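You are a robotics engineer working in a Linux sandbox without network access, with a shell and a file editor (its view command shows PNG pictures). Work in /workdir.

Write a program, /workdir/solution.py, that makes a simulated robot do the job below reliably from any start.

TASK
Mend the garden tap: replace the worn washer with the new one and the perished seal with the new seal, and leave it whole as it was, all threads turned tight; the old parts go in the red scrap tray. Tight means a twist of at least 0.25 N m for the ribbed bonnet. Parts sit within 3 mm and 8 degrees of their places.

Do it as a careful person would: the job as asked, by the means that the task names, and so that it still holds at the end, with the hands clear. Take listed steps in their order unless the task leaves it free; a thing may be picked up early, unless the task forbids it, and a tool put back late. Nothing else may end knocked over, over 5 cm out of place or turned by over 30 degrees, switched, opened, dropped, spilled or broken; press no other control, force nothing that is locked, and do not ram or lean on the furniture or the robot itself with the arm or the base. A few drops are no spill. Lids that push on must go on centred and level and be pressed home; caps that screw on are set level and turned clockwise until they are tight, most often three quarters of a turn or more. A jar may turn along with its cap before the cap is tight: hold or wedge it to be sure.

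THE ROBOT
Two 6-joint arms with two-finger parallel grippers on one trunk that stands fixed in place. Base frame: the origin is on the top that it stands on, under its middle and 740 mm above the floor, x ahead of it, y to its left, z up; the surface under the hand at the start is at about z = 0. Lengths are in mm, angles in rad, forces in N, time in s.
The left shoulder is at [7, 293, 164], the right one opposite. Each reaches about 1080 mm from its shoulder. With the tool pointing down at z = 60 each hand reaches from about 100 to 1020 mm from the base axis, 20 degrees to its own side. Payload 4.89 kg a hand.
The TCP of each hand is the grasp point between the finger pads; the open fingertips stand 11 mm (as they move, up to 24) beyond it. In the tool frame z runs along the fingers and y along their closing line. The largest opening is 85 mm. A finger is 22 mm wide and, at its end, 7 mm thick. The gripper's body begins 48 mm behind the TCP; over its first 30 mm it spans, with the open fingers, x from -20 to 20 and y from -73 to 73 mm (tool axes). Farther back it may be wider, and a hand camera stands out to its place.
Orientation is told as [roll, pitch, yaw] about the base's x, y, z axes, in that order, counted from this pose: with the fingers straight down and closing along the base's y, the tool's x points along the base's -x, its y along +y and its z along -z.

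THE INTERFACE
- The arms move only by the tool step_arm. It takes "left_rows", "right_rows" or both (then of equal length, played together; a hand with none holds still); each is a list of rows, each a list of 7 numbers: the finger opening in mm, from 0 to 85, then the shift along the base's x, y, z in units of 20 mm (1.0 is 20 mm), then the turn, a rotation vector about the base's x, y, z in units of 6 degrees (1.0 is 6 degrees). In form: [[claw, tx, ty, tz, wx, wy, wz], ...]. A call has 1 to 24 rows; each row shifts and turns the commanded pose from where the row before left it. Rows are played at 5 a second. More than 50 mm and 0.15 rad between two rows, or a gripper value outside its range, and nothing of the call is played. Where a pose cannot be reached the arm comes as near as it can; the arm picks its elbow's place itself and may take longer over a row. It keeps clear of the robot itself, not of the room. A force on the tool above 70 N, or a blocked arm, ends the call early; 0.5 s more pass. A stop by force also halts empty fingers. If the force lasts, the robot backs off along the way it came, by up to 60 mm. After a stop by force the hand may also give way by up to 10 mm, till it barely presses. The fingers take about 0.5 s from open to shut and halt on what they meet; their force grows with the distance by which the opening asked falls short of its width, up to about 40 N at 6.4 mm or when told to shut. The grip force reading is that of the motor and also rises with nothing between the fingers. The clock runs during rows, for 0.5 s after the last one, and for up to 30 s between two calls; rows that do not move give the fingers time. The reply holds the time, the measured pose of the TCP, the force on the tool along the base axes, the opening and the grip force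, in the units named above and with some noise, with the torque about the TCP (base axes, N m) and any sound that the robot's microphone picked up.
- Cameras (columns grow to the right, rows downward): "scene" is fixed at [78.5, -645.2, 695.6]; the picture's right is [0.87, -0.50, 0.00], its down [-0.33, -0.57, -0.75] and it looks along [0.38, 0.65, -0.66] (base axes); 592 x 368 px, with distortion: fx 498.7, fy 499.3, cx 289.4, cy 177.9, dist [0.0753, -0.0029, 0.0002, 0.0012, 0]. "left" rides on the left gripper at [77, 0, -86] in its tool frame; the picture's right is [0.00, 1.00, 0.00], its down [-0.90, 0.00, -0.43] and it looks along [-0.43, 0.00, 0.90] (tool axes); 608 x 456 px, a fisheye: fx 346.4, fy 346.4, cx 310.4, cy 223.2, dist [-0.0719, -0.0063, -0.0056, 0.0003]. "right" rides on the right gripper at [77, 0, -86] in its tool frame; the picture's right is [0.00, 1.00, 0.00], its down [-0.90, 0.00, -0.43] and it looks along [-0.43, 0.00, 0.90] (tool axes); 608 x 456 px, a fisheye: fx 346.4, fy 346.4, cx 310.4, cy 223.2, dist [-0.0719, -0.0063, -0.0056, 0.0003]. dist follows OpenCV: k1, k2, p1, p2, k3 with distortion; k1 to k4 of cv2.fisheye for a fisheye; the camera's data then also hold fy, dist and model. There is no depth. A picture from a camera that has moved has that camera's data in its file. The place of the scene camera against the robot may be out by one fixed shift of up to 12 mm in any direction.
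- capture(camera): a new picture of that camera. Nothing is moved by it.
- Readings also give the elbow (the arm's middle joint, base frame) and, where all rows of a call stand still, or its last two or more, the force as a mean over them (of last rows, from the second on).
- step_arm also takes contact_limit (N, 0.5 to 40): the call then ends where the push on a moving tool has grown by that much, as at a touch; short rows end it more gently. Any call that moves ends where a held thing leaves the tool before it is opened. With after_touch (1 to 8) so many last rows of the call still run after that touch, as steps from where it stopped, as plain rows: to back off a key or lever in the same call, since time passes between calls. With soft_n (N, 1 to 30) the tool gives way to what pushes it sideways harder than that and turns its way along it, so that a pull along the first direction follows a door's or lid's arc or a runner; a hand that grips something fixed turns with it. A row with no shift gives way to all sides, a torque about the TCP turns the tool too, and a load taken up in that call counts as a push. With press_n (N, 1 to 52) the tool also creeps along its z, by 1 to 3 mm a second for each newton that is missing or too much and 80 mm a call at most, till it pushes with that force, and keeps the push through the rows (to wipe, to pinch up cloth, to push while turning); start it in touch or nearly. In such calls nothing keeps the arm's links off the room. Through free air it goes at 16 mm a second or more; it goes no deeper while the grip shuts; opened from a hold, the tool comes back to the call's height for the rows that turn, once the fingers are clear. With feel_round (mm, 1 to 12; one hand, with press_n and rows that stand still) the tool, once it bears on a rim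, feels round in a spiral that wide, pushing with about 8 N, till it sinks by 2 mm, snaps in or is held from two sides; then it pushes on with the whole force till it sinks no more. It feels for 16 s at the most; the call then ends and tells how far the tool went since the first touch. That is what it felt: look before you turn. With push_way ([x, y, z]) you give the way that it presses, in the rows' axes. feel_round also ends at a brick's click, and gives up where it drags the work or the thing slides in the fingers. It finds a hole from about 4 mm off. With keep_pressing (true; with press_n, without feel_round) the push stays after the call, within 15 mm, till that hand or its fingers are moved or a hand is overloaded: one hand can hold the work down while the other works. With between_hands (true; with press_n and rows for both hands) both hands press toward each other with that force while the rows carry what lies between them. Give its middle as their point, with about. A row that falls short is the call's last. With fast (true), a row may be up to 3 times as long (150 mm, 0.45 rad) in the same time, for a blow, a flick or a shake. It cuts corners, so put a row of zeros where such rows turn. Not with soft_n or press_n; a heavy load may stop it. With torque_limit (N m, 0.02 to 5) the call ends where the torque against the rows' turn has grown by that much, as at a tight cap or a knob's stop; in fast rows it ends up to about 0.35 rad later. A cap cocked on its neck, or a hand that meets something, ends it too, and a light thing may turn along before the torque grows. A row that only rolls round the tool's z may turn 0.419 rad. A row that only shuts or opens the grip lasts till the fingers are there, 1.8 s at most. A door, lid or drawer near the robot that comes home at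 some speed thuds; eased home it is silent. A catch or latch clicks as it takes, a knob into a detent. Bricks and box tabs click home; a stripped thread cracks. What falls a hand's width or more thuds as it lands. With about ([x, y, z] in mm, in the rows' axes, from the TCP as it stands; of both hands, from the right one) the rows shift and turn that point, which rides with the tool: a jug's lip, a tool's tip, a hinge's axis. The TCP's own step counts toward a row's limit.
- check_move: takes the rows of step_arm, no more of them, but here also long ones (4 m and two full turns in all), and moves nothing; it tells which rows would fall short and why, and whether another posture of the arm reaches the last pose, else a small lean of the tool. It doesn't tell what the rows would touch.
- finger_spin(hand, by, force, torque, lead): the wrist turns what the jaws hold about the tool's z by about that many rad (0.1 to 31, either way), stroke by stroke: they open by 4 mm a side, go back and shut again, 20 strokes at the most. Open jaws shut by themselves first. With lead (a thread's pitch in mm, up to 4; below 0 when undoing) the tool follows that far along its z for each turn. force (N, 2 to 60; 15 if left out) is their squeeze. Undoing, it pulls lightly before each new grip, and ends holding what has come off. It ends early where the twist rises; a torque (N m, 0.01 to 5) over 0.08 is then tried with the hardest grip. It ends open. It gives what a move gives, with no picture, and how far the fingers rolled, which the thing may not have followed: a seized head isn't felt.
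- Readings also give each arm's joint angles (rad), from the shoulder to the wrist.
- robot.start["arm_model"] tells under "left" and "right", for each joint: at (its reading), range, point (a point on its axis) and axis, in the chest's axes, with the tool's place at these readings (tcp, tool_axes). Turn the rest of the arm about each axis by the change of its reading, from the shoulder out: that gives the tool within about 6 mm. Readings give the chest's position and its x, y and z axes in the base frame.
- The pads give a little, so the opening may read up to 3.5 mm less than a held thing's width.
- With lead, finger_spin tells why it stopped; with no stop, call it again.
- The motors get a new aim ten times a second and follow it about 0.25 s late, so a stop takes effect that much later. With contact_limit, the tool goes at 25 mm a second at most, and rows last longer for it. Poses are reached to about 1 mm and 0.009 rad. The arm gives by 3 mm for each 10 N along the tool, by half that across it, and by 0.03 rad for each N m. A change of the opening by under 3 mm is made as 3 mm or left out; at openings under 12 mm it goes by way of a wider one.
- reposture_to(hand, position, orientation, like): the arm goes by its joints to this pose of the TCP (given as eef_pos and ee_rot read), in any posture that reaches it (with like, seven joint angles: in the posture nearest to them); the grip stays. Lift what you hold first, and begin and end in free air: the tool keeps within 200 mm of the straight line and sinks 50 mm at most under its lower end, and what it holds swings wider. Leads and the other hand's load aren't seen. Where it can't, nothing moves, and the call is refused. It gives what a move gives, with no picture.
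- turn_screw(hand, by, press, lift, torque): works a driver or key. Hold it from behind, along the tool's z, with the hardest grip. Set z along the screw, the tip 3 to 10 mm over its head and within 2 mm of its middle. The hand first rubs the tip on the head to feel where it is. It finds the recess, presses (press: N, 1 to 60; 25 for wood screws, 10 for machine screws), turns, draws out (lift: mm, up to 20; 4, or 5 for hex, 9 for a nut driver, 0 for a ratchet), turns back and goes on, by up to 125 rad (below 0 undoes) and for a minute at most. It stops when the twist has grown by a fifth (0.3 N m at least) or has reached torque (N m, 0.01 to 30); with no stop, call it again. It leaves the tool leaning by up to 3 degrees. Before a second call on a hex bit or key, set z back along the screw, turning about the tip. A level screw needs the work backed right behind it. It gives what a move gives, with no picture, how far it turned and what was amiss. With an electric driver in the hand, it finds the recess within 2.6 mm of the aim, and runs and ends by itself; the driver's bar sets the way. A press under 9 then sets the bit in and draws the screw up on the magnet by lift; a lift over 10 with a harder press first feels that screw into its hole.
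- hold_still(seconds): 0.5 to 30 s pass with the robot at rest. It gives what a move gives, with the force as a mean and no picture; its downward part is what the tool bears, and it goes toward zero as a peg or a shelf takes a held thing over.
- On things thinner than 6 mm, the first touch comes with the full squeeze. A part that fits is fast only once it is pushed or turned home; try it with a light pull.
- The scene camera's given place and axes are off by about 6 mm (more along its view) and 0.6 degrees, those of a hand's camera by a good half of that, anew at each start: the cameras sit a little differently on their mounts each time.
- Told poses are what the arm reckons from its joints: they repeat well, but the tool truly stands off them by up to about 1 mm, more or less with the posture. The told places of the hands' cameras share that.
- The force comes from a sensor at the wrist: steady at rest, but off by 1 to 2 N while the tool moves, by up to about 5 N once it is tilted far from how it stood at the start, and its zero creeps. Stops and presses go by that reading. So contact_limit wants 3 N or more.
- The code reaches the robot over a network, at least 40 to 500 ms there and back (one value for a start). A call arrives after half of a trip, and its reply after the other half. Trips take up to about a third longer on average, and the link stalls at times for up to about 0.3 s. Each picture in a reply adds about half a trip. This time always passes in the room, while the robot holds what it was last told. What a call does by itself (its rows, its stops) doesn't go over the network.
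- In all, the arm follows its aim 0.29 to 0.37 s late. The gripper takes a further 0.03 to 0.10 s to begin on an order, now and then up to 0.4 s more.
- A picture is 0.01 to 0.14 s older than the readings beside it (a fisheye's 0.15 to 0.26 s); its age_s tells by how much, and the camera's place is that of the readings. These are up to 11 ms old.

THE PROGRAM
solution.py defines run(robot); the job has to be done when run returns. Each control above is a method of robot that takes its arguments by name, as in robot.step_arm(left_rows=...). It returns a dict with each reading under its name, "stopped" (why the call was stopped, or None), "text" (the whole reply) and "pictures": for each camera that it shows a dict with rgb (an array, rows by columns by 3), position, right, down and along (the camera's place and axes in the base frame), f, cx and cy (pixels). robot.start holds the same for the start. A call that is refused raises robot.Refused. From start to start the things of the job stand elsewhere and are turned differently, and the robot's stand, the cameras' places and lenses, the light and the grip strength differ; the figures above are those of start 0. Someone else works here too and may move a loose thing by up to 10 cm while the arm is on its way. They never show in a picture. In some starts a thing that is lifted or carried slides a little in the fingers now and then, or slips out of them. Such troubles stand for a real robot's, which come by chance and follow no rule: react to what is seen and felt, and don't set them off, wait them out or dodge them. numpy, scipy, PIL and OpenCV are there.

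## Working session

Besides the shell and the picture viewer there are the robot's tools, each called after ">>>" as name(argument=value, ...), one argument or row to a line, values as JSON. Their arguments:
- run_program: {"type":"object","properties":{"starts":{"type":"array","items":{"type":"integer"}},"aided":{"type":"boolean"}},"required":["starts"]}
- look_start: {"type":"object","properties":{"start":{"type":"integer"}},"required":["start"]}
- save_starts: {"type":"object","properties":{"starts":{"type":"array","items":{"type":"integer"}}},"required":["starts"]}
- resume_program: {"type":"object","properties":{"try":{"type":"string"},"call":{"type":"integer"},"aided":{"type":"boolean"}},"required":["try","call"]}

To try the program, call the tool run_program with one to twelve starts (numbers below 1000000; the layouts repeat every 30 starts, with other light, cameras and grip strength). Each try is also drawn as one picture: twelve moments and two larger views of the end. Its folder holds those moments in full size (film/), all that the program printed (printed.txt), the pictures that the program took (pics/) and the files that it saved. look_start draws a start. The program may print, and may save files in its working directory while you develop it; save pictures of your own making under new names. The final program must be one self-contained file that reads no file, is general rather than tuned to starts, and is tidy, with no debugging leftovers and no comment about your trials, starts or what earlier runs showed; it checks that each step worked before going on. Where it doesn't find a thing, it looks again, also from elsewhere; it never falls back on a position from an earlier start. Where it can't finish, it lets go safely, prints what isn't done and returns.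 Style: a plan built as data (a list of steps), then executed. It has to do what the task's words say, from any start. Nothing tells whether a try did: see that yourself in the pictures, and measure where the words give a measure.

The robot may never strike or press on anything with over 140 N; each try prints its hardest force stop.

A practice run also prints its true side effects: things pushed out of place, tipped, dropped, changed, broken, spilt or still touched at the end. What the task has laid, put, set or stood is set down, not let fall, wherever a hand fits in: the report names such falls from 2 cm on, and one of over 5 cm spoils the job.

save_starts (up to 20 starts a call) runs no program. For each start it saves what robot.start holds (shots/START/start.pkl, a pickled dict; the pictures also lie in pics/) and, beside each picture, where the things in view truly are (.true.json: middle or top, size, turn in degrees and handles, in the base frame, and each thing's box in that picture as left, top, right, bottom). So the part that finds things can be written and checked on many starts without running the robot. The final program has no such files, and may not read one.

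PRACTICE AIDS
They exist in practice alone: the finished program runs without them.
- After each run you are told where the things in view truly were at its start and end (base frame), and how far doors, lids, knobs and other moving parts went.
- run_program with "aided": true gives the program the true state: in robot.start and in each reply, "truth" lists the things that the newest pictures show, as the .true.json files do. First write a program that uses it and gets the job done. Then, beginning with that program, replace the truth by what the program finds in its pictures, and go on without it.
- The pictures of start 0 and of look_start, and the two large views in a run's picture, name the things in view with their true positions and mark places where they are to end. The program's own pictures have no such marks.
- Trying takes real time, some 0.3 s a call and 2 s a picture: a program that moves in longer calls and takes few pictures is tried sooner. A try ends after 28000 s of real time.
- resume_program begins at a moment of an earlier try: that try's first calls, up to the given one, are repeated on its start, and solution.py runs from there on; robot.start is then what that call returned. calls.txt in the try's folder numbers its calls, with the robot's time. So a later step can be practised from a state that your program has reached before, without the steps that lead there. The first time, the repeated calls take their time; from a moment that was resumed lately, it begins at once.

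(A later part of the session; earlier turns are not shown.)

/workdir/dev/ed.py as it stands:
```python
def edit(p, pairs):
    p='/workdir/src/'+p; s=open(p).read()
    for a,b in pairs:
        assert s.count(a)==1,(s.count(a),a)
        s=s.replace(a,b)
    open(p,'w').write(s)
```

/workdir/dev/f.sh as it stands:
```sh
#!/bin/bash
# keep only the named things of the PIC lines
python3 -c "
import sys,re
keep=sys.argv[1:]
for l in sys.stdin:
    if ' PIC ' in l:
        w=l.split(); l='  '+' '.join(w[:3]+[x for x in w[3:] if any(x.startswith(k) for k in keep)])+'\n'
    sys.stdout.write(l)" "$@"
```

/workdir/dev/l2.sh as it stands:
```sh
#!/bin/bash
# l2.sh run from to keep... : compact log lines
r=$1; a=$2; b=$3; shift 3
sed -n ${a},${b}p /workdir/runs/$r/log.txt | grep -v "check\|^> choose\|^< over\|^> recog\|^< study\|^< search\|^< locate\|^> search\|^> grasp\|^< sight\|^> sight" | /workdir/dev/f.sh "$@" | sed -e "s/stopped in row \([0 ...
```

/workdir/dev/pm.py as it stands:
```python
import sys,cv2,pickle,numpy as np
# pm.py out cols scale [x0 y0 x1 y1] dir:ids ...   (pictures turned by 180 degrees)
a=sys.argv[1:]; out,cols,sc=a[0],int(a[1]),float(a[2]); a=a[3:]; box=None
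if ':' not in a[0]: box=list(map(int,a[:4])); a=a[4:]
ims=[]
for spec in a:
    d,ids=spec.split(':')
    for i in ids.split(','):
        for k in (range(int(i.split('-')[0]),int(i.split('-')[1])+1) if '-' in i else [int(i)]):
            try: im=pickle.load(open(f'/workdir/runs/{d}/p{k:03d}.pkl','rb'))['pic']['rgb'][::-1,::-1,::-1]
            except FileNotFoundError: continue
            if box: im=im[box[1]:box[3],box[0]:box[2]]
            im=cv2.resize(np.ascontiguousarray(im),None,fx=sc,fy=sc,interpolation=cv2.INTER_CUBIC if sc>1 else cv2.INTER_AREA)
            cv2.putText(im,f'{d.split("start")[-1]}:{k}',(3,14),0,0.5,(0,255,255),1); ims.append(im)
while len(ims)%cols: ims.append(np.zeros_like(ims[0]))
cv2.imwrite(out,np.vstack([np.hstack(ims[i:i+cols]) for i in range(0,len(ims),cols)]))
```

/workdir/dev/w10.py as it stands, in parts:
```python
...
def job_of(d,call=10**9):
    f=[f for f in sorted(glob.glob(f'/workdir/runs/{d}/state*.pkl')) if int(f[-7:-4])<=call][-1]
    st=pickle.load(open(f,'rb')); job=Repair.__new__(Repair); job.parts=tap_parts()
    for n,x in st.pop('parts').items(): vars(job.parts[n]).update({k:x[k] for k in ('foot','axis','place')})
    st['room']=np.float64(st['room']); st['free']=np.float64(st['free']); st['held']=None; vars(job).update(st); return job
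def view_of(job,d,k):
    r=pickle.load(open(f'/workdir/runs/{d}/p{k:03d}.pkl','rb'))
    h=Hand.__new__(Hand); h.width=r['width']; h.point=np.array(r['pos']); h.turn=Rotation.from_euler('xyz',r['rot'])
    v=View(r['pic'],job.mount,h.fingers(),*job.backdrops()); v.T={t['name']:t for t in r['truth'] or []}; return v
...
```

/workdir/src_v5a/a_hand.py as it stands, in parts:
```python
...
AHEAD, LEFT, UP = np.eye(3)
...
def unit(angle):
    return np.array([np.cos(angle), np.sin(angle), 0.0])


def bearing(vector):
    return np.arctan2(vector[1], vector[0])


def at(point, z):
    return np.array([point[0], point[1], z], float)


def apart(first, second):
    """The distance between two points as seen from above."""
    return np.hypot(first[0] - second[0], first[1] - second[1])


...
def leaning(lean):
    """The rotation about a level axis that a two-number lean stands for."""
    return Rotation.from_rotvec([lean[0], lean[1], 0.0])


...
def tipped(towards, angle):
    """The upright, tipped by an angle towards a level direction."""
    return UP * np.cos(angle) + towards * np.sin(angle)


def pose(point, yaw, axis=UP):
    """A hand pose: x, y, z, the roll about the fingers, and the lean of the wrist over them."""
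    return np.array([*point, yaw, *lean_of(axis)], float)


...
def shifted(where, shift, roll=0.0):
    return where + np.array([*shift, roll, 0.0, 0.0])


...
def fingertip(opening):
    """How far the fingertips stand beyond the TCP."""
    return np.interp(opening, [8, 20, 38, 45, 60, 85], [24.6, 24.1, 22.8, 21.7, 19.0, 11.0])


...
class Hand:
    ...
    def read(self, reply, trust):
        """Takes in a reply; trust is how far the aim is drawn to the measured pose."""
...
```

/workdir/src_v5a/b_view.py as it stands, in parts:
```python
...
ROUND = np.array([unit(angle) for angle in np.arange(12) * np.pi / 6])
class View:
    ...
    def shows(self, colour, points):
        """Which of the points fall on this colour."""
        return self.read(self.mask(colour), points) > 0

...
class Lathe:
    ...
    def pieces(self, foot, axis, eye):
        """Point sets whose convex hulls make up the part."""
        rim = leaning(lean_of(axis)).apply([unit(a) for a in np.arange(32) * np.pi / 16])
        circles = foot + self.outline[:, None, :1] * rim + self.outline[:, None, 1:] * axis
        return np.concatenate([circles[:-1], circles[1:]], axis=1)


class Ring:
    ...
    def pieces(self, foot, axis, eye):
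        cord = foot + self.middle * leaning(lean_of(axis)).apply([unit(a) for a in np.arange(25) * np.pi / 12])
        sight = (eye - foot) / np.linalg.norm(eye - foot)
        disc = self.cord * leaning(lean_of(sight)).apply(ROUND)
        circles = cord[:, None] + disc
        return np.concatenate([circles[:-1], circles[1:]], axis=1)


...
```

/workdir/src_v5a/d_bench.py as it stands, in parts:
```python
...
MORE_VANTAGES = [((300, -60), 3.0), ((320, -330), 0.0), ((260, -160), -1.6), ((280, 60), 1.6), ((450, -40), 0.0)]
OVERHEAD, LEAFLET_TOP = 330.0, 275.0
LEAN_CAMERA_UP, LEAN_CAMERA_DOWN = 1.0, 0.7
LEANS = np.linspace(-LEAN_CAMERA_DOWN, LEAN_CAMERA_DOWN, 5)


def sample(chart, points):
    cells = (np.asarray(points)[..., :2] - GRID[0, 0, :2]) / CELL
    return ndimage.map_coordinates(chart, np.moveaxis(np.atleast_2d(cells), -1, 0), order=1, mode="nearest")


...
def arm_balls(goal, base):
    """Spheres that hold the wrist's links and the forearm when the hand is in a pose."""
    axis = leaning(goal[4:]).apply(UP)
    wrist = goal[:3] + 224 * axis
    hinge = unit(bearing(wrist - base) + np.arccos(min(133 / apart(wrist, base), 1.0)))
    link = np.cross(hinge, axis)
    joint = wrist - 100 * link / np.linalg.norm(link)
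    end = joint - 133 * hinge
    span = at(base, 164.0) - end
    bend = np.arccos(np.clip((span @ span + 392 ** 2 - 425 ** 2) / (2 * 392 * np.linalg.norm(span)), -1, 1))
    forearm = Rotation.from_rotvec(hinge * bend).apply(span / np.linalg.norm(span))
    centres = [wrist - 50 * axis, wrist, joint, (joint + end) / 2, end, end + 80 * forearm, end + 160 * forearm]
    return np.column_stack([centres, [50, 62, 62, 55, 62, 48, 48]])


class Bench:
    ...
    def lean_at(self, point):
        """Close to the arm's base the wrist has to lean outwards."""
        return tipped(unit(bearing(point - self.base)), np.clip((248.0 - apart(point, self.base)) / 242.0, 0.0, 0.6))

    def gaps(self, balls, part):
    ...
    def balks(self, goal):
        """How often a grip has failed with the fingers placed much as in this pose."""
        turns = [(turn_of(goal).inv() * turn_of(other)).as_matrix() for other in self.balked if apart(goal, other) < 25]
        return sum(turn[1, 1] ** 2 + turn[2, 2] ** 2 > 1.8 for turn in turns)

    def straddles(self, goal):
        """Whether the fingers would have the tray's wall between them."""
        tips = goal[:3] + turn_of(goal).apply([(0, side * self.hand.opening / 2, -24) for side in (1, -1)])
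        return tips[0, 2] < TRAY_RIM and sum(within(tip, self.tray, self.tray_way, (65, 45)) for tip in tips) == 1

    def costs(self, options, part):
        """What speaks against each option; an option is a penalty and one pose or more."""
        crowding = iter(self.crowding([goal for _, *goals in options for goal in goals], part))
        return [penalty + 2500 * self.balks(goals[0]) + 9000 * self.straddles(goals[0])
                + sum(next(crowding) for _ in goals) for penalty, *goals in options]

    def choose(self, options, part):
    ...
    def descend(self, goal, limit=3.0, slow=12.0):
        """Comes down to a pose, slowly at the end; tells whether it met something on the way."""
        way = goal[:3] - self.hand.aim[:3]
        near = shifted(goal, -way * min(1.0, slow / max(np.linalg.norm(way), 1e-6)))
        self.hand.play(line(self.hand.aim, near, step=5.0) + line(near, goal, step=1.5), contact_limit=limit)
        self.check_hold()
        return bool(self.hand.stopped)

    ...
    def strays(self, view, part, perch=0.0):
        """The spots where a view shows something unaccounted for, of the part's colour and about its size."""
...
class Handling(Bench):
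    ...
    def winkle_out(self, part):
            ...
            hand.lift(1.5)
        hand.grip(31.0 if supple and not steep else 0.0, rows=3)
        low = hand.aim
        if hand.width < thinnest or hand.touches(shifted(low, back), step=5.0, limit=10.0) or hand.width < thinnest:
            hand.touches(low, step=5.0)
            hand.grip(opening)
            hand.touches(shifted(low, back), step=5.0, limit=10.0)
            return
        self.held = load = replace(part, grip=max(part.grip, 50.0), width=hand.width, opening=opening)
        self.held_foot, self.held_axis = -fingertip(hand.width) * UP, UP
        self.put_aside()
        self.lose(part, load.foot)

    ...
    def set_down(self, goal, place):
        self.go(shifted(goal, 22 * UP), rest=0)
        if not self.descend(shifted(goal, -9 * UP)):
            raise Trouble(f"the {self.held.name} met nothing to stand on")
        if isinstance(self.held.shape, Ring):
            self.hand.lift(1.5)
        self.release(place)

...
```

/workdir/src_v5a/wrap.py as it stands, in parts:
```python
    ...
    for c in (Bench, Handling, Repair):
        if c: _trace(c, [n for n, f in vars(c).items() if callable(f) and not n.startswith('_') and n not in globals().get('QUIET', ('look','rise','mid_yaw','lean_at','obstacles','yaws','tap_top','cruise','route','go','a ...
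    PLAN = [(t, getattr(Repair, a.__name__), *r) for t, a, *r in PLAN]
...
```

>>> run_program(
  starts=[450,453,456,459,461,463,466,469,471,473,476,479],
  aided=true,
)

```text
start 450: the program ran to its end; ended at 1055 s after 650 calls; force stops 0; side effects: none; picture: runs/086_start450/film.png
truly, at the start (base frame, mm): new washer middle [427.0, -39.0, 16.0], turned 81.0 degrees; new seal middle [307.0, -209.0, 21.0], turned -127.0 degrees; brass spindle middle [268.0, -50.0, 125.0], turned -90.0 degrees; ribbed bonnet middle [268.0, -50.0, 110.0], turned -90.0 degrees; blue handwheel middle [268.0, -50.0, 152.0], turned -90.0 degrees; perished seal middle [268.0, -50.0, 90.0], turned -90.0 degrees; tap scrap top [288.0, 200.0, 4.0], turned -90.0 degrees; garden tap leaflet middle [560.0, -97.0, 133.0], turned -92.0 degrees; lid middle [678.0, 430.0, 153.0], turned -90.0 degrees; penetrating oil can middle [678.0, 430.0, 81.0], turned -90.0 degrees; red scrap tray middle [288.0, 200.0, 11.0], turned -90.0 degrees
truly, at the end (base frame, mm): new washer middle [268.0, -50.0, 104.0], turned 107.0 degrees; new seal middle [268.0, -50.0, 90.0], turned -139.0 degrees; brass spindle middle [268.0, -49.0, 125.0], turned 120.0 degrees; ribbed bonnet middle [268.0, -50.0, 110.0], turned -60.0 degrees; blue handwheel middle [268.0, -49.0, 152.0], turned -86.0 degrees; worn washer middle [288.0, 228.0, 20.0], turned 87.0 degrees; perished seal middle [289.0, 175.0, 6.0], turned 122.0 degrees; tap scrap top [288.0, 199.0, 4.0], turned -90.0 degrees; single bobbin block middle [312.0, -211.0, 11.0], turned -127.0 degrees; garden tap leaflet middle [560.0, -97.0, 133.0], turned -92.0 degrees; red scrap tray middle [288.0, 199.0, 11.0], turned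 -90.0 degrees
lift out the spindle: the spindle slipped out of the fingers
hang the new seal on the neck: the new seal slipped out of the fingers
The tap is mended.

start 453: the program ran to its end; ended at 1324 s after 715 calls; force stops 1, the hardest at 70 N; side effects: none; picture: runs/086_start453/film.png
truly, at the start (base frame, mm): new washer middle [141.0, -212.0, 16.0], turned 104.0 degrees; new seal middle [321.0, -153.0, 21.0], turned -57.0 degrees; ribbed bonnet middle [218.0, -100.0, 110.0], turned -90.0 degrees; blue handwheel middle [218.0, -100.0, 152.0], turned -90.0 degrees; perished seal middle [218.0, -100.0, 90.0], turned -90.0 degrees; tap scrap top [238.0, 150.0, 4.0], turned -90.0 degrees; garden tap leaflet middle [513.0, -85.0, 133.0], turned -94.0 degrees
truly, at the end (base frame, mm): new washer middle [218.0, -100.0, 104.0], turned 28.0 degrees; new seal middle [218.0, -99.0, 90.0], turned 83.0 degrees; ribbed bonnet middle [218.0, -100.0, 110.0], turned -54.0 degrees; blue handwheel middle [218.0, -100.0, 152.0], turned -90.0 degrees; worn washer middle [239.0, 178.0, 20.0], turned 0.0 degrees; perished seal middle [238.0, 123.0, 6.0], turned 120.0 degrees; tap scrap top [238.0, 150.0, 4.0], turned -90.0 degrees; single bobbin block middle [324.0, -152.0, 11.0], turned -56.0 degrees; garden tap leaflet middle [513.0, -85.0, 133.0], turned -94.0 degrees; red scrap tray middle [238.0, 150.0, 11.0], turned -90.0 degrees
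lift out the spindle: the spindle slipped out of the fingers
put the perished seal in the scrap tray: the old seal slipped out of the fingers
hang the new seal on the neck: the new seal slipped out of the fingers
hang the new seal on the neck: the arm did not get there
The tap is mended.

start 456: the program ran to its end; ended at 806 s after 521 calls; force stops 0; side effects: none; picture: runs/086_start456/film.png
truly, at the start (base frame, mm): new washer middle [254.0, -135.0, 16.0], turned -52.0 degrees; new seal middle [240.0, -202.0, 21.0], turned -71.0 degrees; ribbed bonnet middle [218.0, 0.0, 110.0], turned -90.0 degrees; blue handwheel middle [218.0, 0.0, 152.0], turned -90.0 degrees; perished seal middle [218.0, 0.0, 90.0], turned -90.0 degrees; tap scrap top [238.0, 250.0, 4.0], turned -90.0 degrees; garden tap leaflet middle [427.0, 108.0, 133.0], turned -93.0 degrees
truly, at the end (base frame, mm): new washer middle [217.0, 0.0, 104.0], turned 147.0 degrees; new seal middle [217.0, 0.0, 90.0], turned 32.0 degrees; ribbed bonnet middle [218.0, 0.0, 110.0], turned 15.0 degrees; blue handwheel middle [217.0, 0.0, 152.0], turned -90.0 degrees; worn washer middle [239.0, 278.0, 20.0], turned 0.0 degrees; perished seal middle [238.0, 224.0, 6.0], turned 120.0 degrees; tap scrap top [238.0, 250.0, 4.0], turned -90.0 degrees; garden tap leaflet middle [427.0, 108.0, 133.0], turned -93.0 degrees; single bobbin block middle [240.0, -202.0, 11.0], turned -71.0 degrees; red scrap tray middle [238.0, 250.0, 11.0], turned -90.0 degrees
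put in the new washer: the new washer slipped out of the fingers
put the spindle back: the spindle slipped out of the fingers
screw the bonnet on tight: the bonnet slipped out of the fingers
The tap is mended.

start 459: the program ran to its end; ended at 826 s after 628 calls; force stops 0; side effects: none; picture: runs/086_start459/film.png
truly, at the start (base frame, mm): new washer middle [235.0, -278.0, 16.0], turned -43.0 degrees; new seal middle [168.0, -187.0, 21.0], turned -60.0 degrees; brass spindle middle [168.0, -50.0, 125.0], turned -90.0 degrees; ribbed bonnet middle [168.0, -50.0, 110.0], turned -90.0 degrees; blue handwheel middle [168.0, -50.0, 152.0], turned -90.0 degrees; perished seal middle [168.0, -50.0, 90.0], turned -90.0 degrees; tap scrap top [188.0, 200.0, 4.0], turned -90.0 degrees; garden tap leaflet middle [386.0, -188.0, 133.0], turned -93.0 degrees; steel parts dish middle [548.0, -570.0, 21.0], turned -90.0 degrees; lid middle [578.0, 430.0, 153.0], turned -90.0 degrees
truly, at the end (base frame, mm): new washer middle [267.0, -300.0, 8.0], turned 128.0 degrees; new seal middle [168.0, -48.0, 99.0], turned -157.0 degrees; brass spindle middle [265.0, -37.0, 8.0], turned -151.0 degrees; ribbed bonnet middle [197.0, 324.0, 19.0], turned 117.0 degrees; blue handwheel middle [293.0, 268.0, 11.0], turned 0.0 degrees; worn washer middle [187.0, 229.0, 20.0], turned 171.0 degrees; perished seal middle [189.0, 173.0, 6.0], turned 120.0 degrees; tap scrap top [188.0, 200.0, 4.0], turned -90.0 degrees; garden tap leaflet middle [386.0, -188.0, 133.0], turned -93.0 degrees; single bobbin block middle [167.0, -198.0, 11.0], turned -59.0 degrees; steel parts dish middle [548.0, -570.0, 21.0], turned -90.0 degrees
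lift out the spindle: the spindle slipped out of the fingers
take out the worn washer and ease the new seal up on its bobbin: the worn washer slipped out of the fingers
put in the new washer: the new washer slipped out of the fingers
put in the new washer: no pose for the new washer is in reach
put in the new washer: no pose for the new washer is in reach
put in the new washer: no pose for the new washer is in reach
put in the new washer: no pose for the new washer is in reach
put in the new washer: no pose for the new washer is in reach
Not done: put in the new washer; lay the new seal on its seat; put the spindle back; screw the bonnet on tight; press the handwheel on; take the hand clear

start 461: the program ran to its end; ended at 944 s after 540 calls; force stops 0; side effects: none; picture: runs/086_start461/film.png
truly, at the start (base frame, mm): new washer middle [53.0, -80.0, 16.0], turned -63.0 degrees; new seal middle [381.0, -150.0, 21.0], turned -93.0 degrees; brass spindle middle [218.0, -50.0, 125.0], turned -90.0 degrees; ribbed bonnet middle [218.0, -50.0, 110.0], turned -90.0 degrees; blue handwheel middle [218.0, -50.0, 152.0], turned -90.0 degrees; perished seal middle [218.0, -50.0, 90.0], turned -90.0 degrees; tap scrap top [238.0, 200.0, 4.0], turned -90.0 degrees; garden tap leaflet middle [579.0, -71.0, 133.0], turned -96.0 degrees; lid middle [628.0, 430.0, 153.0], turned -90.0 degrees; penetrating oil can middle [628.0, 430.0, 81.0], turned -90.0 degrees
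truly, at the end (base frame, mm): new seal middle [218.0, -50.0, 90.0], turned 39.0 degrees; ribbed bonnet middle [218.0, -50.0, 110.0], turned -77.0 degrees; blue handwheel middle [218.0, -49.0, 152.0], turned -90.0 degrees; worn washer middle [239.0, 231.0, 20.0], turned -2.0 degrees; perished seal middle [240.0, 176.0, 6.0], turned 105.0 degrees; tap scrap top [238.0, 199.0, 4.0], turned -90.0 degrees; single bobbin block middle [382.0, -150.0, 11.0], turned -93.0 degrees; red scrap tray middle [238.0, 199.0, 11.0], turned -90.0 degrees; garden tap leaflet middle [579.0, -71.0, 133.0], turned -96.0 degrees
unscrew the bonnet: the bonnet slipped out of the fingers
hang the new seal on the neck: the new seal slipped out of the fingers
put in the new washer: the new washer slipped out of the fingers
put in the new washer: no pose for the new washer is in reach
The tap is mended.

start 463: the program ran to its end; ended at 780 s after 442 calls; force stops 0; side effects: none; picture: runs/086_start463/film.png
truly, at the start (base frame, mm): new washer middle [353.0, -29.0, 16.0], turned 37.0 degrees; new seal middle [248.0, -195.0, 21.0], turned -92.0 degrees; ribbed bonnet middle [268.0, -50.0, 110.0], turned -90.0 degrees; blue handwheel middle [268.0, -50.0, 152.0], turned -90.0 degrees; perished seal middle [268.0, -50.0, 90.0], turned -90.0 degrees; tap scrap top [288.0, 200.0, 4.0], turned -90.0 degrees; garden tap leaflet middle [504.0, -183.0, 133.0], turned -93.0 degrees
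truly, at the end (base frame, mm): new washer middle [268.0, -50.0, 104.0], turned -26.0 degrees; new seal middle [268.0, -50.0, 90.0], turned -59.0 degrees; brass spindle middle [268.0, -49.0, 125.0], turned -86.0 degrees; ribbed bonnet middle [268.0, -50.0, 110.0], turned -54.0 degrees; blue handwheel middle [268.0, -49.0, 152.0], turned -90.0 degrees; worn washer middle [288.0, 229.0, 20.0], turned 0.0 degrees; perished seal middle [290.0, 176.0, 6.0], turned -18.0 degrees; tap scrap top [288.0, 200.0, 4.0], turned -90.0 degrees; single bobbin block middle [246.0, -194.0, 11.0], turned -92.0 degrees; garden tap leaflet middle [504.0, -183.0, 133.0], turned -93.0 degrees; red scrap tray middle [288.0, 200.0, 11.0], turned -90.0 degrees
put the perished seal in the scrap tray: the old seal slipped out of the fingers
hang the new seal on the neck: the new seal slipped out of the fingers
put the spindle back: the spindle slipped out of the fingers
The tap is mended.

start 466: the program ran to its end; ended at 939 s after 528 calls; force stops 0; side effects: none; picture: runs/086_start466/film.png
truly, at the start (base frame, mm): new washer middle [284.0, -44.0, 16.0], turned 87.0 degrees; new seal middle [240.0, -174.0, 21.0], turned -127.0 degrees; ribbed bonnet middle [168.0, -50.0, 110.0], turned -90.0 degrees; blue handwheel middle [168.0, -50.0, 152.0], turned -90.0 degrees; perished seal middle [168.0, -50.0, 90.0], turned -90.0 degrees; tap scrap top [188.0, 200.0, 4.0], turned -90.0 degrees; garden tap leaflet middle [503.0, -80.0, 133.0], turned -83.0 degrees; lid middle [578.0, 430.0, 153.0], turned -90.0 degrees; steel parts dish middle [548.0, -570.0, 21.0], turned -90.0 degrees; penetrating oil can middle [578.0, 430.0, 81.0], turned -90.0 degrees
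truly, at the end (base frame, mm): new washer middle [168.0, -49.0, 104.0], turned 75.0 degrees; new seal middle [168.0, -51.0, 90.0], turned 154.0 degrees; ribbed bonnet middle [168.0, -50.0, 110.0], turned -112.0 degrees; blue handwheel middle [168.0, -49.0, 152.0], turned -91.0 degrees; worn washer middle [189.0, 229.0, 20.0], turned 90.0 degrees; perished seal middle [189.0, 176.0, 6.0], turned 110.0 degrees; tap scrap top [188.0, 200.0, 4.0], turned -90.0 degrees; single bobbin block middle [242.0, -175.0, 11.0], turned -128.0 degrees; red scrap tray middle [188.0, 200.0, 11.0], turned -90.0 degrees; garden tap leaflet middle [503.0, -80.0, 133.0], turned -83.0 degrees
take out the worn washer and ease the new seal up on its bobbin: the worn washer slipped out of the fingers
put the perished seal in the scrap tray: the old seal slipped out of the fingers
put in the new washer: the new washer slipped out of the fingers
screw the bonnet on tight: the bonnet does not go into its place
The tap is mended.

start 469: the program ran to its end; ended at 737 s after 456 calls; force stops 0; side effects: none; picture: runs/086_start469/film.png
truly, at the start (base frame, mm): new washer middle [369.0, -114.0, 16.0], turned -168.0 degrees; new seal middle [321.0, -332.0, 21.0], turned -97.0 degrees; brass spindle middle [268.0, -150.0, 125.0], turned -90.0 degrees; ribbed bonnet middle [268.0, -150.0, 110.0], turned -90.0 degrees; blue handwheel middle [268.0, -150.0, 152.0], turned -90.0 degrees; perished seal middle [268.0, -150.0, 90.0], turned -90.0 degrees; tap scrap top [288.0, 100.0, 4.0], turned -90.0 degrees; garden tap leaflet middle [556.0, -256.0, 133.0], turned -99.0 degrees; steel parts dish middle [648.0, -670.0, 21.0], turned -90.0 degrees; single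 bobbin block middle [321.0, -332.0, 11.0], turned -97.0 degrees
truly, at the end (base frame, mm): new washer middle [268.0, -150.0, 104.0], turned -168.0 degrees; new seal middle [268.0, -150.0, 90.0], turned 15.0 degrees; ribbed bonnet middle [268.0, -150.0, 110.0], turned -8.0 degrees; blue handwheel middle [268.0, -149.0, 152.0], turned -90.0 degrees; worn washer middle [287.0, 130.0, 20.0], turned -60.0 degrees; perished seal middle [287.0, 74.0, 6.0], turned 59.0 degrees; tap scrap top [288.0, 100.0, 4.0], turned -90.0 degrees; single bobbin block middle [316.0, -330.0, 11.0], turned -97.0 degrees; garden tap leaflet middle [556.0, -256.0, 133.0], turned -99.0 degrees; red scrap tray middle [288.0, 100.0, 11.0], turned -90.0 degrees
take out the worn washer and ease the new seal up on its bobbin: the worn washer slipped out of the fingers
put in the new washer: the new washer slipped out of the fingers
screw the bonnet on tight: the bonnet slipped out of the fingers
The tap is mended.

start 471: the program ran to its end; ended at 858 s after 521 calls; force stops 0; side effects: none; picture: runs/086_start471/film.png
truly, at the start (base frame, mm): new washer middle [247.0, -236.0, 16.0], turned -34.0 degrees; new seal middle [262.0, -102.0, 21.0], turned -108.0 degrees; brass spindle middle [218.0, 50.0, 125.0], turned -90.0 degrees; ribbed bonnet middle [218.0, 50.0, 110.0], turned -90.0 degrees; blue handwheel middle [218.0, 50.0, 152.0], turned -90.0 degrees; perished seal middle [218.0, 50.0, 90.0], turned -90.0 degrees; tap scrap top [238.0, 300.0, 4.0], turned -90.0 degrees; garden tap leaflet middle [487.0, 31.0, 133.0], turned -97.0 degrees; lid middle [628.0, 530.0, 153.0], turned -90.0 degrees; penetrating oil can middle [628.0, 530.0, 81.0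], turned -90.0 degrees; single bobbin block middle [262.0, -102.0, 11.0], turned -108.0 degrees
truly, at the end (base frame, mm): new washer middle [218.0, 50.0, 104.0], turned -59.0 degrees; new seal middle [218.0, 51.0, 90.0], turned 123.0 degrees; brass spindle middle [218.0, 50.0, 125.0], turned -88.0 degrees; ribbed bonnet middle [218.0, 50.0, 110.0], turned -157.0 degrees; blue handwheel middle [218.0, 50.0, 152.0], turned -90.0 degrees; worn washer middle [238.0, 328.0, 20.0], turned 0.0 degrees; perished seal middle [237.0, 275.0, 6.0], turned 103.0 degrees; tap scrap top [239.0, 298.0, 4.0], turned -90.0 degrees; single bobbin block middle [267.0, -98.0, 11.0], turned -109.0 degrees; garden tap leaflet middle [487.0, 31.0, 133.0], turned -97.0 degrees; red scrap tray middle [239.0, 298.0, 11.0], turned -90.0 degrees
hang the new seal on the neck: the new seal slipped out of the fingers
put in the new washer: the new washer slipped out of the fingers
screw the bonnet on tight: the bonnet slipped out of the fingers
The tap is mended.

start 473: the program ran to its end; ended at 725 s after 475 calls; force stops 0; side effects: none; picture: runs/086_start473/film.png
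truly, at the start (base frame, mm): new washer middle [136.0, -169.0, 16.0], turned 34.0 degrees; new seal middle [307.0, -70.0, 21.0], turned -68.0 degrees; ribbed bonnet middle [268.0, 50.0, 110.0], turned -90.0 degrees; blue handwheel middle [268.0, 50.0, 152.0], turned -90.0 degrees; perished seal middle [268.0, 50.0, 90.0], turned -90.0 degrees; tap scrap top [288.0, 300.0, 4.0], turned -90.0 degrees; lid middle [678.0, 530.0, 153.0], turned -90.0 degrees; garden tap leaflet middle [552.0, 52.0, 133.0], turned -108.0 degrees; red scrap tray middle [288.0, 300.0, 11.0], turned -90.0 degrees; penetrating oil can middle [678.0, 530.0, 81.0], turned -90.0 degrees; single bobbin block middle [307.0, -70.0, 11.0], turned -68.0 degrees
truly, at the end (base frame, mm): new washer middle [136.0, -169.0, 16.0], turned 34.0 degrees; new seal middle [307.0, -70.0, 21.0], turned -68.0 degrees; brass spindle middle [38.0, 41.0, 8.0], turned 45.0 degrees; ribbed bonnet middle [172.0, 96.0, 19.0], turned -120.0 degrees; blue handwheel middle [175.0, 5.0, 11.0], turned -29.0 degrees; worn washer middle [290.0, -36.0, 10.0], turned -87.0 degrees; perished seal middle [268.0, 50.0, 90.0], turned -90.0 degrees; tap scrap top [288.0, 300.0, 4.0], turned -90.0 degrees; garden tap leaflet middle [552.0, 52.0, 133.0], turned -108.0 degrees; single bobbin block middle [307.0, -71.0, 11.0], turned -68.0 degrees
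unscrew the bonnet: the bonnet slipped out of the fingers
lift out the spindle: the spindle is not to be seen
lift out the spindle: the spindle is not to be seen
lift out the spindle: the spindle is not to be seen
lift out the spindle: the spindle is not to be seen
lift out the spindle: the spindle is not to be seen
lift out the spindle: the spindle is not to be seen
Not done: lift out the spindle; take out the worn washer and ease the new seal up on its bobbin; put the worn washer in the scrap tray; put the perished seal in the scrap tray; hang the new seal on the neck; put in the new washer; lay the new seal on its seat; put the spindle back; screw the bonnet on tight; press the handwheel on; take the hand clear

start 476: the program ran to its end; ended at 775 s after 439 calls; force stops 0; side effects: none; picture: runs/086_start476/film.png
truly, at the start (base frame, mm): new washer middle [318.0, 2.0, 16.0], turned -125.0 degrees; new seal middle [357.0, -163.0, 21.0], turned -65.0 degrees; brass spindle middle [218.0, -100.0, 125.0], turned -90.0 degrees; ribbed bonnet middle [218.0, -100.0, 110.0], turned -90.0 degrees; blue handwheel middle [218.0, -100.0, 152.0], turned -90.0 degrees; perished seal middle [218.0, -100.0, 90.0], turned -90.0 degrees; tap scrap top [238.0, 150.0, 4.0], turned -90.0 degrees; garden tap leaflet middle [548.0, -19.0, 133.0], turned -97.0 degrees; lid middle [628.0, 380.0, 153.0], turned -90.0 degrees; steel parts dish middle [598.0, -620.0, 21.0], turned -90.0 degrees; red scrap tray middle [238.0, 150.0, 11.0], turned -90.0 degrees; penetrating oil can middle [628.0, 380.0, 81.0], turned -90.0 degrees
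truly, at the end (base frame, mm): new washer middle [218.0, -99.0, 104.0], turned -38.0 degrees; new seal middle [218.0, -100.0, 90.0], turned 175.0 degrees; ribbed bonnet middle [218.0, -100.0, 110.0], turned -54.0 degrees; blue handwheel middle [218.0, -100.0, 152.0], turned -90.0 degrees; worn washer middle [239.0, 181.0, 20.0], turned 0.0 degrees; perished seal middle [237.0, 126.0, 6.0], turned 62.0 degrees; tap scrap top [238.0, 150.0, 4.0], turned -90.0 degrees; single bobbin block middle [355.0, -163.0, 11.0], turned -66.0 degrees; red scrap tray middle [238.0, 150.0, 11.0], turned -90.0 degrees; garden tap leaflet middle [548.0, -19.0, 133.0], turned -97.0 degrees
unscrew the bonnet: the bonnet slipped out of the fingers
lift out the spindle: the spindle slipped out of the fingers
hang the new seal on the neck: the new seal slipped out of the fingers
The tap is mended.

start 479: the program ran to its end; ended at 729 s after 414 calls; force stops 0; side effects: none; picture: runs/086_start479/film.png
truly, at the start (base frame, mm): new washer middle [397.0, -203.0, 16.0], turned 33.0 degrees; new seal middle [238.0, -329.0, 21.0], turned -128.0 degrees; brass spindle middle [218.0, -150.0, 125.0], turned -90.0 degrees; ribbed bonnet middle [218.0, -150.0, 110.0], turned -90.0 degrees; blue handwheel middle [218.0, -150.0, 152.0], turned -90.0 degrees; perished seal middle [218.0, -150.0, 90.0], turned -90.0 degrees; tap scrap top [311.0, -141.0, 4.0], turned 85.0 degrees; garden tap leaflet middle [578.0, -84.0, 133.0], turned -82.0 degrees; lid middle [628.0, 330.0, 153.0], turned -90.0 degrees; steel parts dish middle [598.0, -670.0, 21.0], turned -90.0 degrees
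truly, at the end (base frame, mm): new washer middle [219.0, -150.0, 104.0], turned 79.0 degrees; new seal middle [219.0, -150.0, 90.0], turned 121.0 degrees; ribbed bonnet middle [218.0, -150.0, 110.0], turned -59.0 degrees; blue handwheel middle [219.0, -150.0, 152.0], turned -90.0 degrees; worn washer middle [318.0, -112.0, 20.0], turned 1.0 degrees; perished seal middle [318.0, -165.0, 6.0], turned 14.0 degrees; tap scrap top [318.0, -141.0, 4.0], turned 87.0 degrees; red scrap tray middle [318.0, -141.0, 11.0], turned 87.0 degrees; single bobbin block middle [236.0, -331.0, 11.0], turned -129.0 degrees; garden tap leaflet middle [578.0, -84.0, 133.0], turned -82.0 degrees
unscrew the bonnet: the bonnet slipped out of the fingers
lift out the spindle: the spindle slipped out of the fingers
put the perished seal in the scrap tray: the old seal slipped out of the fingers
The tap is mended.
```

```bash
cd /workdir; n=$(grep -n "force on the tool.*70\|above 70\|too high\|exceeded" runs/086_start453/log.txt | head -1 | cut -d: -f1); m=$(grep -n "did not get there" runs/086_start453/log.txt | head -1 | cut -d: -f1); echo $n $m; sed -n $((m-22)),$((m+3))p runs/086_start453/log.txt | dev/f.sh newseal | grep -v "check every" | cut -c1-210
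```

```text
522 523
   AT new seal bench [307.54  42.55  20.68] tilt 90 way 60 [sc 1.00 al 1.00 seen 1.00 ov 0.90]
< search ['View', 'View', 'View']
> winkle_out ['new seal'] 
  #299 step1 t544 [307.8, 43.5, 156.3] [-0.003, 0.002, 3.138] F [-0.3, 0.1, 0.0] Tz 0.0 w 69.9  
> choose  
< choose [307.59, 42.65, 53.66, -0.52, 0.0, 0.0]
  #301 step24 t550 [307.6, 43.7, 155.6] [0.003, 0.002, -0.111] F [-0.2, -0.1, -0.1] Tz 0.01 w 18.1  
  #302 step4 t551 [307.6, 43.3, 156.3] [0.003, 0.002, -0.518] F [0.1, 0.0, -0.4] Tz 0.02 w 18.1  
  #303 step2 t553 [307.7, 42.4, 155.9] [0.003, 0.002, -0.517] F [-0.2, 0.1, -0.1] Tz 0.03 w 18.1  
  #304 step19 t557 [307.6, 42.5, 93.4] [0.003, 0.002, -0.517] F [-0.1, 0.3, 0.3] Tz 0.03 w 18.1 {'contact_limit': 3.0} 
  #305 step14 t561 [307.6, 42.5, 52.8] [0.003, 0.004, -0.517] F [0.1, 0.5, 0.2] Tz 0.02 w 18.1 {'contact_limit': 3.0} 
  #306 step3 t563 [307.6, 42.5, 53.0] [0.003, 0.002, -0.517] F [0.1, 0.3, 0.3] Tz 0.03 w 3.7  
  #307 step8 t565 [307.5, 42.7, 93.1] [-0.005, 0.0, -0.517] F [0.0, 0.2, -0.6] Tz 0.0 w 3.7 {'contact_limit': 10.0} 
> put_aside [] 
> choose  
< choose [308.0, 44.0, 26.8, 0.52, 0.0, 0.0]
  #309 step12 t569 [308.5, 44.4, 183.1] [-0.002, -0.002, 0.522] F [-0.3, 0.1, 0.1] Tz 0.01 w 3.7  
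  #310 PIC 41 newseal[307,44,149]/91
> set_down [[308.0, 44.0, 26.8, 0.52, 0.0, 0.0], 'bench'] 
  #311 step3 t571 [308.3, 44.0, 52.7] [0.001, 0.005, 0.529] F [-0.3, 0.4, -0.3] Tz 0.01 w 3.7  ['stopped in row 3 (right hand): the force on the tool passed its limit at 70 N (the readings are from after the']
<! set_down Trouble('the arm did not get there') 
<! put_aside Trouble('the arm did not get there') 
<! winkle_out Trouble('the arm did not get there') 
<! locate Trouble('the arm did not get there') 
```

```bash
cd /workdir && n=$(grep -n "DROP new washer" runs/086_start459/log.txt | head -1 | cut -d: -f1); sed -n "$n,\$p" runs/086_start459/log.txt | grep  "AT \|^> \(turn\|wink\|pick\|fetch\)\|^< choose\|<! choose\|DROP\|grasp" | cut -c1-115 | head -20;  sed -n "$n,\$p" runs/086_start459/log.txt | grep "fall short" | sed -e 's/.*(row [0-9]*: //; s/; short.*//' | sort | uniq -c; echo; n=$(grep -n "DROP bonnet" runs/086_start473/log.txt | head -1 | cut -d: -f1); dev/l2.sh 086_start473 $n $((n+330)) spindle worwash bonnet | grep "PIC\|AT\|DROP\|study\|<!" | uniq -f3 | head -40
```

```text
DROP new washer [214.0, -201.6, 178.2]
> fetch ['new washer'] 
   AT new washer lost [ 212.54 -202.56   16.5 ] tilt 0 way 0 [sc 1.00 al 1.00 seen 1.00 ov 0.91]
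   AT new washer bench [ 267.17 -300.41    7.34] tilt 102 way -33 [sc 1.00 al 1.00 seen 0.62 ov 0.94]
> turn_up ['new washer'] 
< choose [277.51, -307.14, 27.88, -0.58, 0.19, 0.29]
> grasp ['new washer'] 
< grasp False
   AT new washer bench [ 267.27 -300.42    7.34] tilt 102 way -33 [sc 1.00 al 1.00 seen 0.56 ov 0.95]
> turn_up ['new washer'] 
< choose [277.57, -307.21, 27.88, -0.58, 0.19, 0.29]
> grasp ['new washer'] 
< grasp False
   AT new washer bench [ 267.06 -300.67    7.34] tilt 102 way -33 [sc 1.00 al 1.00 seen 0.55 ov 0.94]
> winkle_out ['new washer'] 
<! choose Trouble('no pose for the new washer is in reach') 
> fetch ['new washer'] 
   AT new washer bench [ 267.1  -300.68    7.34] tilt 102 way -33 [sc 1.00 al 1.00 seen 0.55 ov 0.93]
> winkle_out ['new washer'] 
<! choose Trouble('no pose for the new washer is in reach') 
    208 the arm would meet the robot's body

DROP bonnet [267.4,49.7,178.4]
<! draw_out Trouble('the bonnet slipped out of the fingers') 
> study ['bonnet',[267.04,49.65,99.9]] 
  #86 PIC 12 spindle[358,8,15]/79 bonnet[346,13,19]/91 worwash[290,-36,10]/115
   AT bonnet lost [267.04  49.65 118.4 ] tilt 0 way 0 [sc 0.20 al 1.00 seen 0.63 ov 0.19]
  #96 PIC 15 spindle[358,8,15]/79 bonnet[346,13,19]/91 worwash[290,-36,10]/115
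> study ['bonnet',[359.51,7.52,0.0]] 
  #99 PIC 16 spindle[358,8,15]/79 bonnet[346,13,19]/91 worwash[290,-36,10]/115
   AT bonnet bench [346.36  12.34  18.3 ] tilt 90 way 162 [sc 0.99 al 0.90 seen 0.99 ov 0.86]
  #118 PIC 19 spindle[171,101,185]/78 bonnet[171,115,188]/91 worwash[290,-36,10]/115
> study ['bonnet',[172.01,95.72,18.3]] 
  #126 PIC 20 spindle[172,101,15]/79 bonnet[172,114,19]/92 worwash[290,-36,10]/115
   AT bonnet bench [171.57 113.59  18.3 ] tilt 90 way 90 [sc 0.99 al 0.91 seen 1.00 ov 0.87]
  #142 PIC 23 spindle[38,41,8]/97 bonnet[173,97,198]/1
> study ['bonnet',[172.09,96.1,0.0]] 
  #150 PIC 24 spindle[38,41,8]/97 bonnet[172,97,19] worwash[290,-36,10]/115
   AT bonnet bench [171.15  96.35  18.5 ] tilt 0 way 0 [sc 1.00 al 1.00 seen 0.96 ov 0.94]
  #160 PIC 27 spindle[38,41,8]/97 bonnet[172,97,19] worwash[290,-36,10]/115
   AT bonnet bench [171.2   96.11  18.5 ] tilt 0 way 0 [sc 1.00 al 1.00 seen 0.98 ov 0.94]
  #166 PIC 28 spindle[38,41,8]/97 bonnet[172,96,199] worwash[290,-36,10]/115
STATE after take_off call 170
> study ['spindle',[267.04,49.65,94.5]] 
  #180 PIC 29 spindle[38,41,8]/97 bonnet[172,96,19] worwash[290,-36,10]/115
   AT spindle lost [267.04  49.65 124.75] tilt 0 way 0 [sc 1.00 al 1.00 seen 0.98 ov 0.94]
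  #189 PIC 32 spindle[38,41,8]/97 bonnet[172,96,19] worwash[290,-36,10]/115
  #195 PIC 34 bonnet[172,96,19] worwash[290,-36,10]/115
  #198 PIC 35 spindle[38,41,8]/97 bonnet[172,96,19] worwash[290,-36,10]/115
> study ['spindle',[-69.6,-299.14,0.0]] 
  #213 PIC 40 bonnet[172,96,19] worwash[290,-36,10]/115
  #216 PIC 41 bonnet[172,96,19]
   AT spindle lost [267.04  49.65 124.75] tilt 0 way 0 [sc 1.00 al 1.00 seen 0.98 ov 0.94]
  #223 PIC 43 spindle[38,41,8]/97 bonnet[172,96,19] worwash[290,-36,10]/115
<! search Trouble('the spindle is not to be seen') 
> study ['spindle',[267.04,49.65,94.5]] 
  #236 PIC 45 spindle[38,41,8]/97 bonnet[172,96,19] worwash[290,-36,10]/115
   AT spindle lost [267.04  49.65 124.75] tilt 0 way 0 [sc 1.00 al 1.00 seen 0.98 ov 0.94]
  #246 PIC 48 spindle[38,41,8]/97 bonnet[172,96,19] worwash[290,-36,10]/115
  #252 PIC 50 bonnet[172,96,19] worwash[290,-36,10]/115
  #255 PIC 51 spindle[38,41,8]/97 bonnet[172,96,19] worwash[290,-36,10]/115
<! search Trouble('the spindle is not to be seen') 
```

```bash
cd /workdir && n=$(grep -n "> turn_up \['new washer" runs/086_start459/log.txt | head -1 | cut -d: -f1); sed -n "$n,$((n+50))p" runs/086_start459/log.txt | grep -v "check" | cut -c1-150 | head -16; sed -n "$n,$((n+60))p" runs/086_start459/log.txt | grep -c "fall short";  grep -B6 "<! choose" runs/086_start461/log.txt | cut -c1-170 | tail -3; grep "AT new washer\|> turn_up\|> winkle" runs/086_start461/log.txt | cut -c1-100 | head; python dev/pm.py v/a.png 3 0.7 086_start473:32,35 086_start459:$(grep "PIC" runs/086_start459/log.txt | tail -1 | awk '{print $3}')
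```

```text
> turn_up ['new washer'] 
  #375 step1 t683 [272.8, -300.9, 156.0] [-0.023, 0.035, 0.0] F [-0.2, -0.2, -0.2] Tz 0.01 w 70.6  
> choose  
< choose [277.51, -307.14, 27.88, -0.58, 0.19, 0.29]
  #381 step6 t687 [277.9, -307.1, 155.9] [-0.003, 0.354, -0.581] F [1.2, -0.1, 0.5] Tz 0.02 w 24.2  
  #382 step24 t693 [278.0, -307.4, 80.1] [-0.003, 0.354, -0.581] F [0.7, -0.2, 1.3] Tz 0.02 w 24.2 {'contact_limit': 3.0} 
  #383 step24 t696 [277.8, -307.4, 68.4] [-0.002, 0.349, -0.581] F [0.1, -0.9, 1.2] Tz -0.03 w 24.2 {'contact_limit': 3.0} ['stopped in row 10 (right 
  #384 step1 t697 [278.2, -307.5, 70.3] [-0.002, 0.349, -0.581] F [0.1, -0.3, 0.8] Tz -0.03 w 24.2  
> grasp ['new washer'] 
  #385 step2 t698 [278.1, -307.5, 70.3] [-0.002, 0.349, -0.581] F [0.1, -0.3, 0.8] Tz -0.03 w 0.0  
  #386 step2 t700 [278.1, -307.5, 70.3] [-0.002, 0.349, -0.581] F [0.0, -0.3, 0.6] Tz -0.03 w 24.2  
< grasp False
> locate ['new washer'] 
> search ['new washer'] 
> study ['new washer', [253.64, -291.6, 10.77]] 
  #387 step2 t701 [278.3, -307.0, 155.8] [-0.002, 0.345, -0.581] F [1.2, -0.3, 0.4] Tz 0.0 w 24.2  
8
  #293 check right hand would fall short: row 3, 4 (row 3: the arm would meet the robot's body; short by 83.0 mm and 0.0 rad; no clear posture reaches the last pos
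  #294 check right hand would fall short: row 3, 4, 5 (row 3: the arm would meet the robot's body; short by 1.0 mm and 0.524 rad; no clear posture reaches the last
<! choose Trouble('no pose for the new washer is in reach') 
   AT new washer bench [ 54.4  -78.83  16.5 ] tilt 0 way 0 [sc 1.00 al 1.00 seen 1.00 ov 0.93]
   AT new washer lost [119.98 -67.22  16.5 ] tilt 0 way 0 [sc 1.00 al 1.00 seen 1.00 ov 0.93]
   AT new washer bench [ 35.01 -74.51   7.34] tilt 102 way -2 [sc 1.00 al 1.00 seen 0.80 ov 0.93]
> turn_up ['new washer'] 
   AT new washer bench [ 35.23 -74.43   7.34] tilt 102 way -2 [sc 1.00 al 1.00 seen 0.76 ov 0.92]
> winkle_out ['new washer'] 
   AT new washer bench [ 41.71 -59.69   7.34] tilt 102 way -40 [sc 1.00 al 1.00 seen 0.90 ov 0.93]
> turn_up ['new washer'] 
   AT new washer bench [314.78  52.75   7.34] tilt 102 way 93 [sc 0.99 al 1.00 seen 0.72 ov 0.90]
> turn_up ['new washer'] 
```

View /workdir/v/a.png

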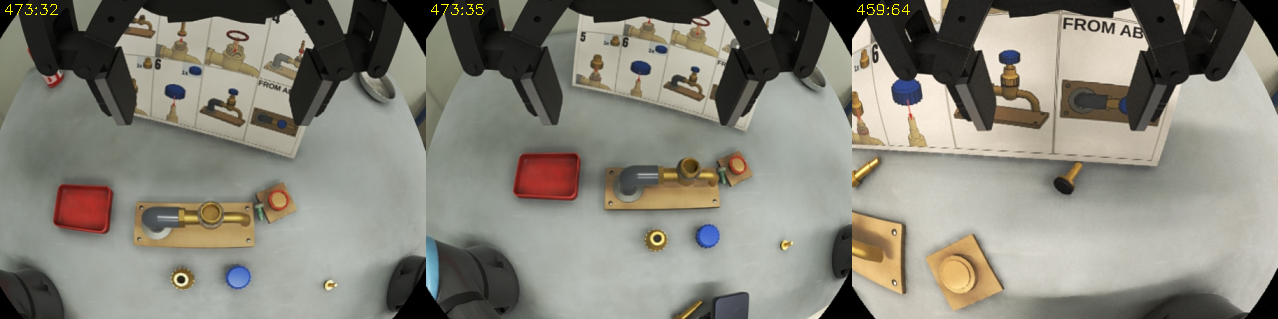

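```bash
cd /workdir && python - <<'E'
exec(open('/workdir/dev/ed.py').read())
edit('d_bench.py',[
('''    def costs(self, options, part):
        """What speaks against each option; an option is a penalty and one pose or more."""
        crowding = iter(self.crowding([goal for _, *goals in options for goal in goals], part))
        return [penalty + 2500 * self.balks(goals[0]) + 9000 * self.straddles(goals[0])
                + sum(next(crowding) for _ in goals) for penalty, *goals in options]
''','''    def cramp(self, goal):
        """By how much the wrist is too close to the arm's base in a pose."""
        return max(INNER_REACH - 12 - apart(goal[:3] + WRIST * leaning(goal[4:]).apply(UP), self.base), 0.0)

    def costs(self, options, part):
        """What speaks against each option; an option is a penalty and one pose or more."""
        crowding = iter(self.crowding([goal for _, *goals in options for goal in goals], part))
        return [penalty + 2500 * self.balks(goals[0]) + 9000 * self.straddles(goals[0])
                + sum(next(crowding) + 2000 * self.cramp(goal) for goal in goals) for penalty, *goals in options]
'''),
("[:40]):","[:60]):"),
('''        return tipped(unit(bearing(point - self.base)), np.clip((248.0 - apart(point, self.base)) / 242.0, 0.0, 0.6))
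''','''        lean = np.clip((INNER_REACH - apart(point, self.base)) / (WRIST + 18), 0.0, 0.6)
        return tipped(unit(bearing(point - self.base)), lean)
'''),
("wrist = goal[:3] + 224 * axis","wrist = goal[:3] + WRIST * axis"),
("OVERHEAD, LEAFLET_TOP = 330.0, 275.0\n","OVERHEAD, LEAFLET_TOP = 330.0, 275.0\nWRIST = 224.0         # how far the wrist is behind the TCP\nINNER_REACH = 248.0   # how close it can come to the arm's base\n"),
('''        self.held = load = replace(part, grip=max(part.grip, 50.0), width=hand.width, opening=opening)
        self.held_foot, self.held_axis = -fingertip(hand.width) * UP, UP
''','''        extent = part.shape.pieces(part.foot, part.axis, at(part.foot, OVERHEAD))
        hang = max(fingertip(hand.width), np.max((low[:3] - extent) @ back) / np.linalg.norm(back))
        self.held = load = replace(part, grip=hang + 10, width=hand.width, opening=opening)
        self.held_foot, self.held_axis = -hang * UP, UP
'''),
("if not self.descend(shifted(goal, -9 * UP)):","if not self.descend(shifted(goal, -20 * UP), slow=23.0):"),
])
edit('wrap.py',[("'costs',","'costs','cramp',")])
E
cat > dev/w23.py <<'E'
exec(open('/workdir/dev/w10.py').read())
# reach prior against all logged choices
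import collections
base=np.array([60.,-420,0]); out=[]
for f in glob.glob('/workdir/runs/0[6-8]*/log.txt'):
    for m in re.finditer(r'< choose \[(.*)\]',open(f).read()):
        g=np.array(eval(m.group(1))); out.append((round(apart(g[:3]+WRIST*leaning(g[4:]).apply(UP),base)),f[14:26],g.tolist()))
out.sort(); print(len(out)); [print(o) for o in out[:6]]
d='086_start473'; job=job_of(d); part=job.parts['spindle']; part.place='lost'
for k in range(32,44):
    v=view_of(job,d,k); ob=job.on_bench; job.on_bench=lambda *a: True
    s=job.strays(v,part); job.on_bench=ob
    print(k,v.origin,[(p[:2].round().tolist(),round(float(sample(job.room,p)[0])),round(float(np.mean(v.shows('bare',p+45*ROUND))),2)) for p in s if apart(p,(38,41))<60])
E
python dev/w23.py
```

```text
1905
(236, '062_start269', [234.78, -331.89, 47.63, -0.96, -0.08, 0.16])
(236, '062_start269', [240.12, -320.88, 47.47, 1.55, -0.06, 0.12])
(238, '062_start269', [234.08, -332.8, 45.52, -0.93, -0.09, 0.17])
(243, '062_start269', [255.21, -312.39, 46.73, 0.99, -0.04, 0.08])
(246, '072_start419', [246.16, -329.52, 45.08, 0.26, -0.09, 0.15])
(247, '060_start227', [94.32, -206.92, 44.29, 1.31, -0.14, 0.02])
32 [189.1  51.6 419.6] []
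33 [ 251.8 -187.6  419.4] []
34 [ 113.2 -167.2  419.3] []
35 [122.6 132.4 419. ] [([40.0, 42.0], -7, 0.33)]
36 [252.9 112.4 420.1] []
37 [374.2 -72.8 419.5] [([36.0, 43.0], -8, 0.42)]
38 [ 240.4 -327.3  418.3] []
39 [264.6 -83.2 419.5] [([35.0, 40.0], -12, 0.0)]
40 [-152.2 -188.   199.7] []
41 [-159.8 -318.9  224.6] []
42 [ -43.1 -255.7  238. ] []
43 [279.6 -17.3 419.7] [([36.0, 41.0], -10, 0.42)]
```

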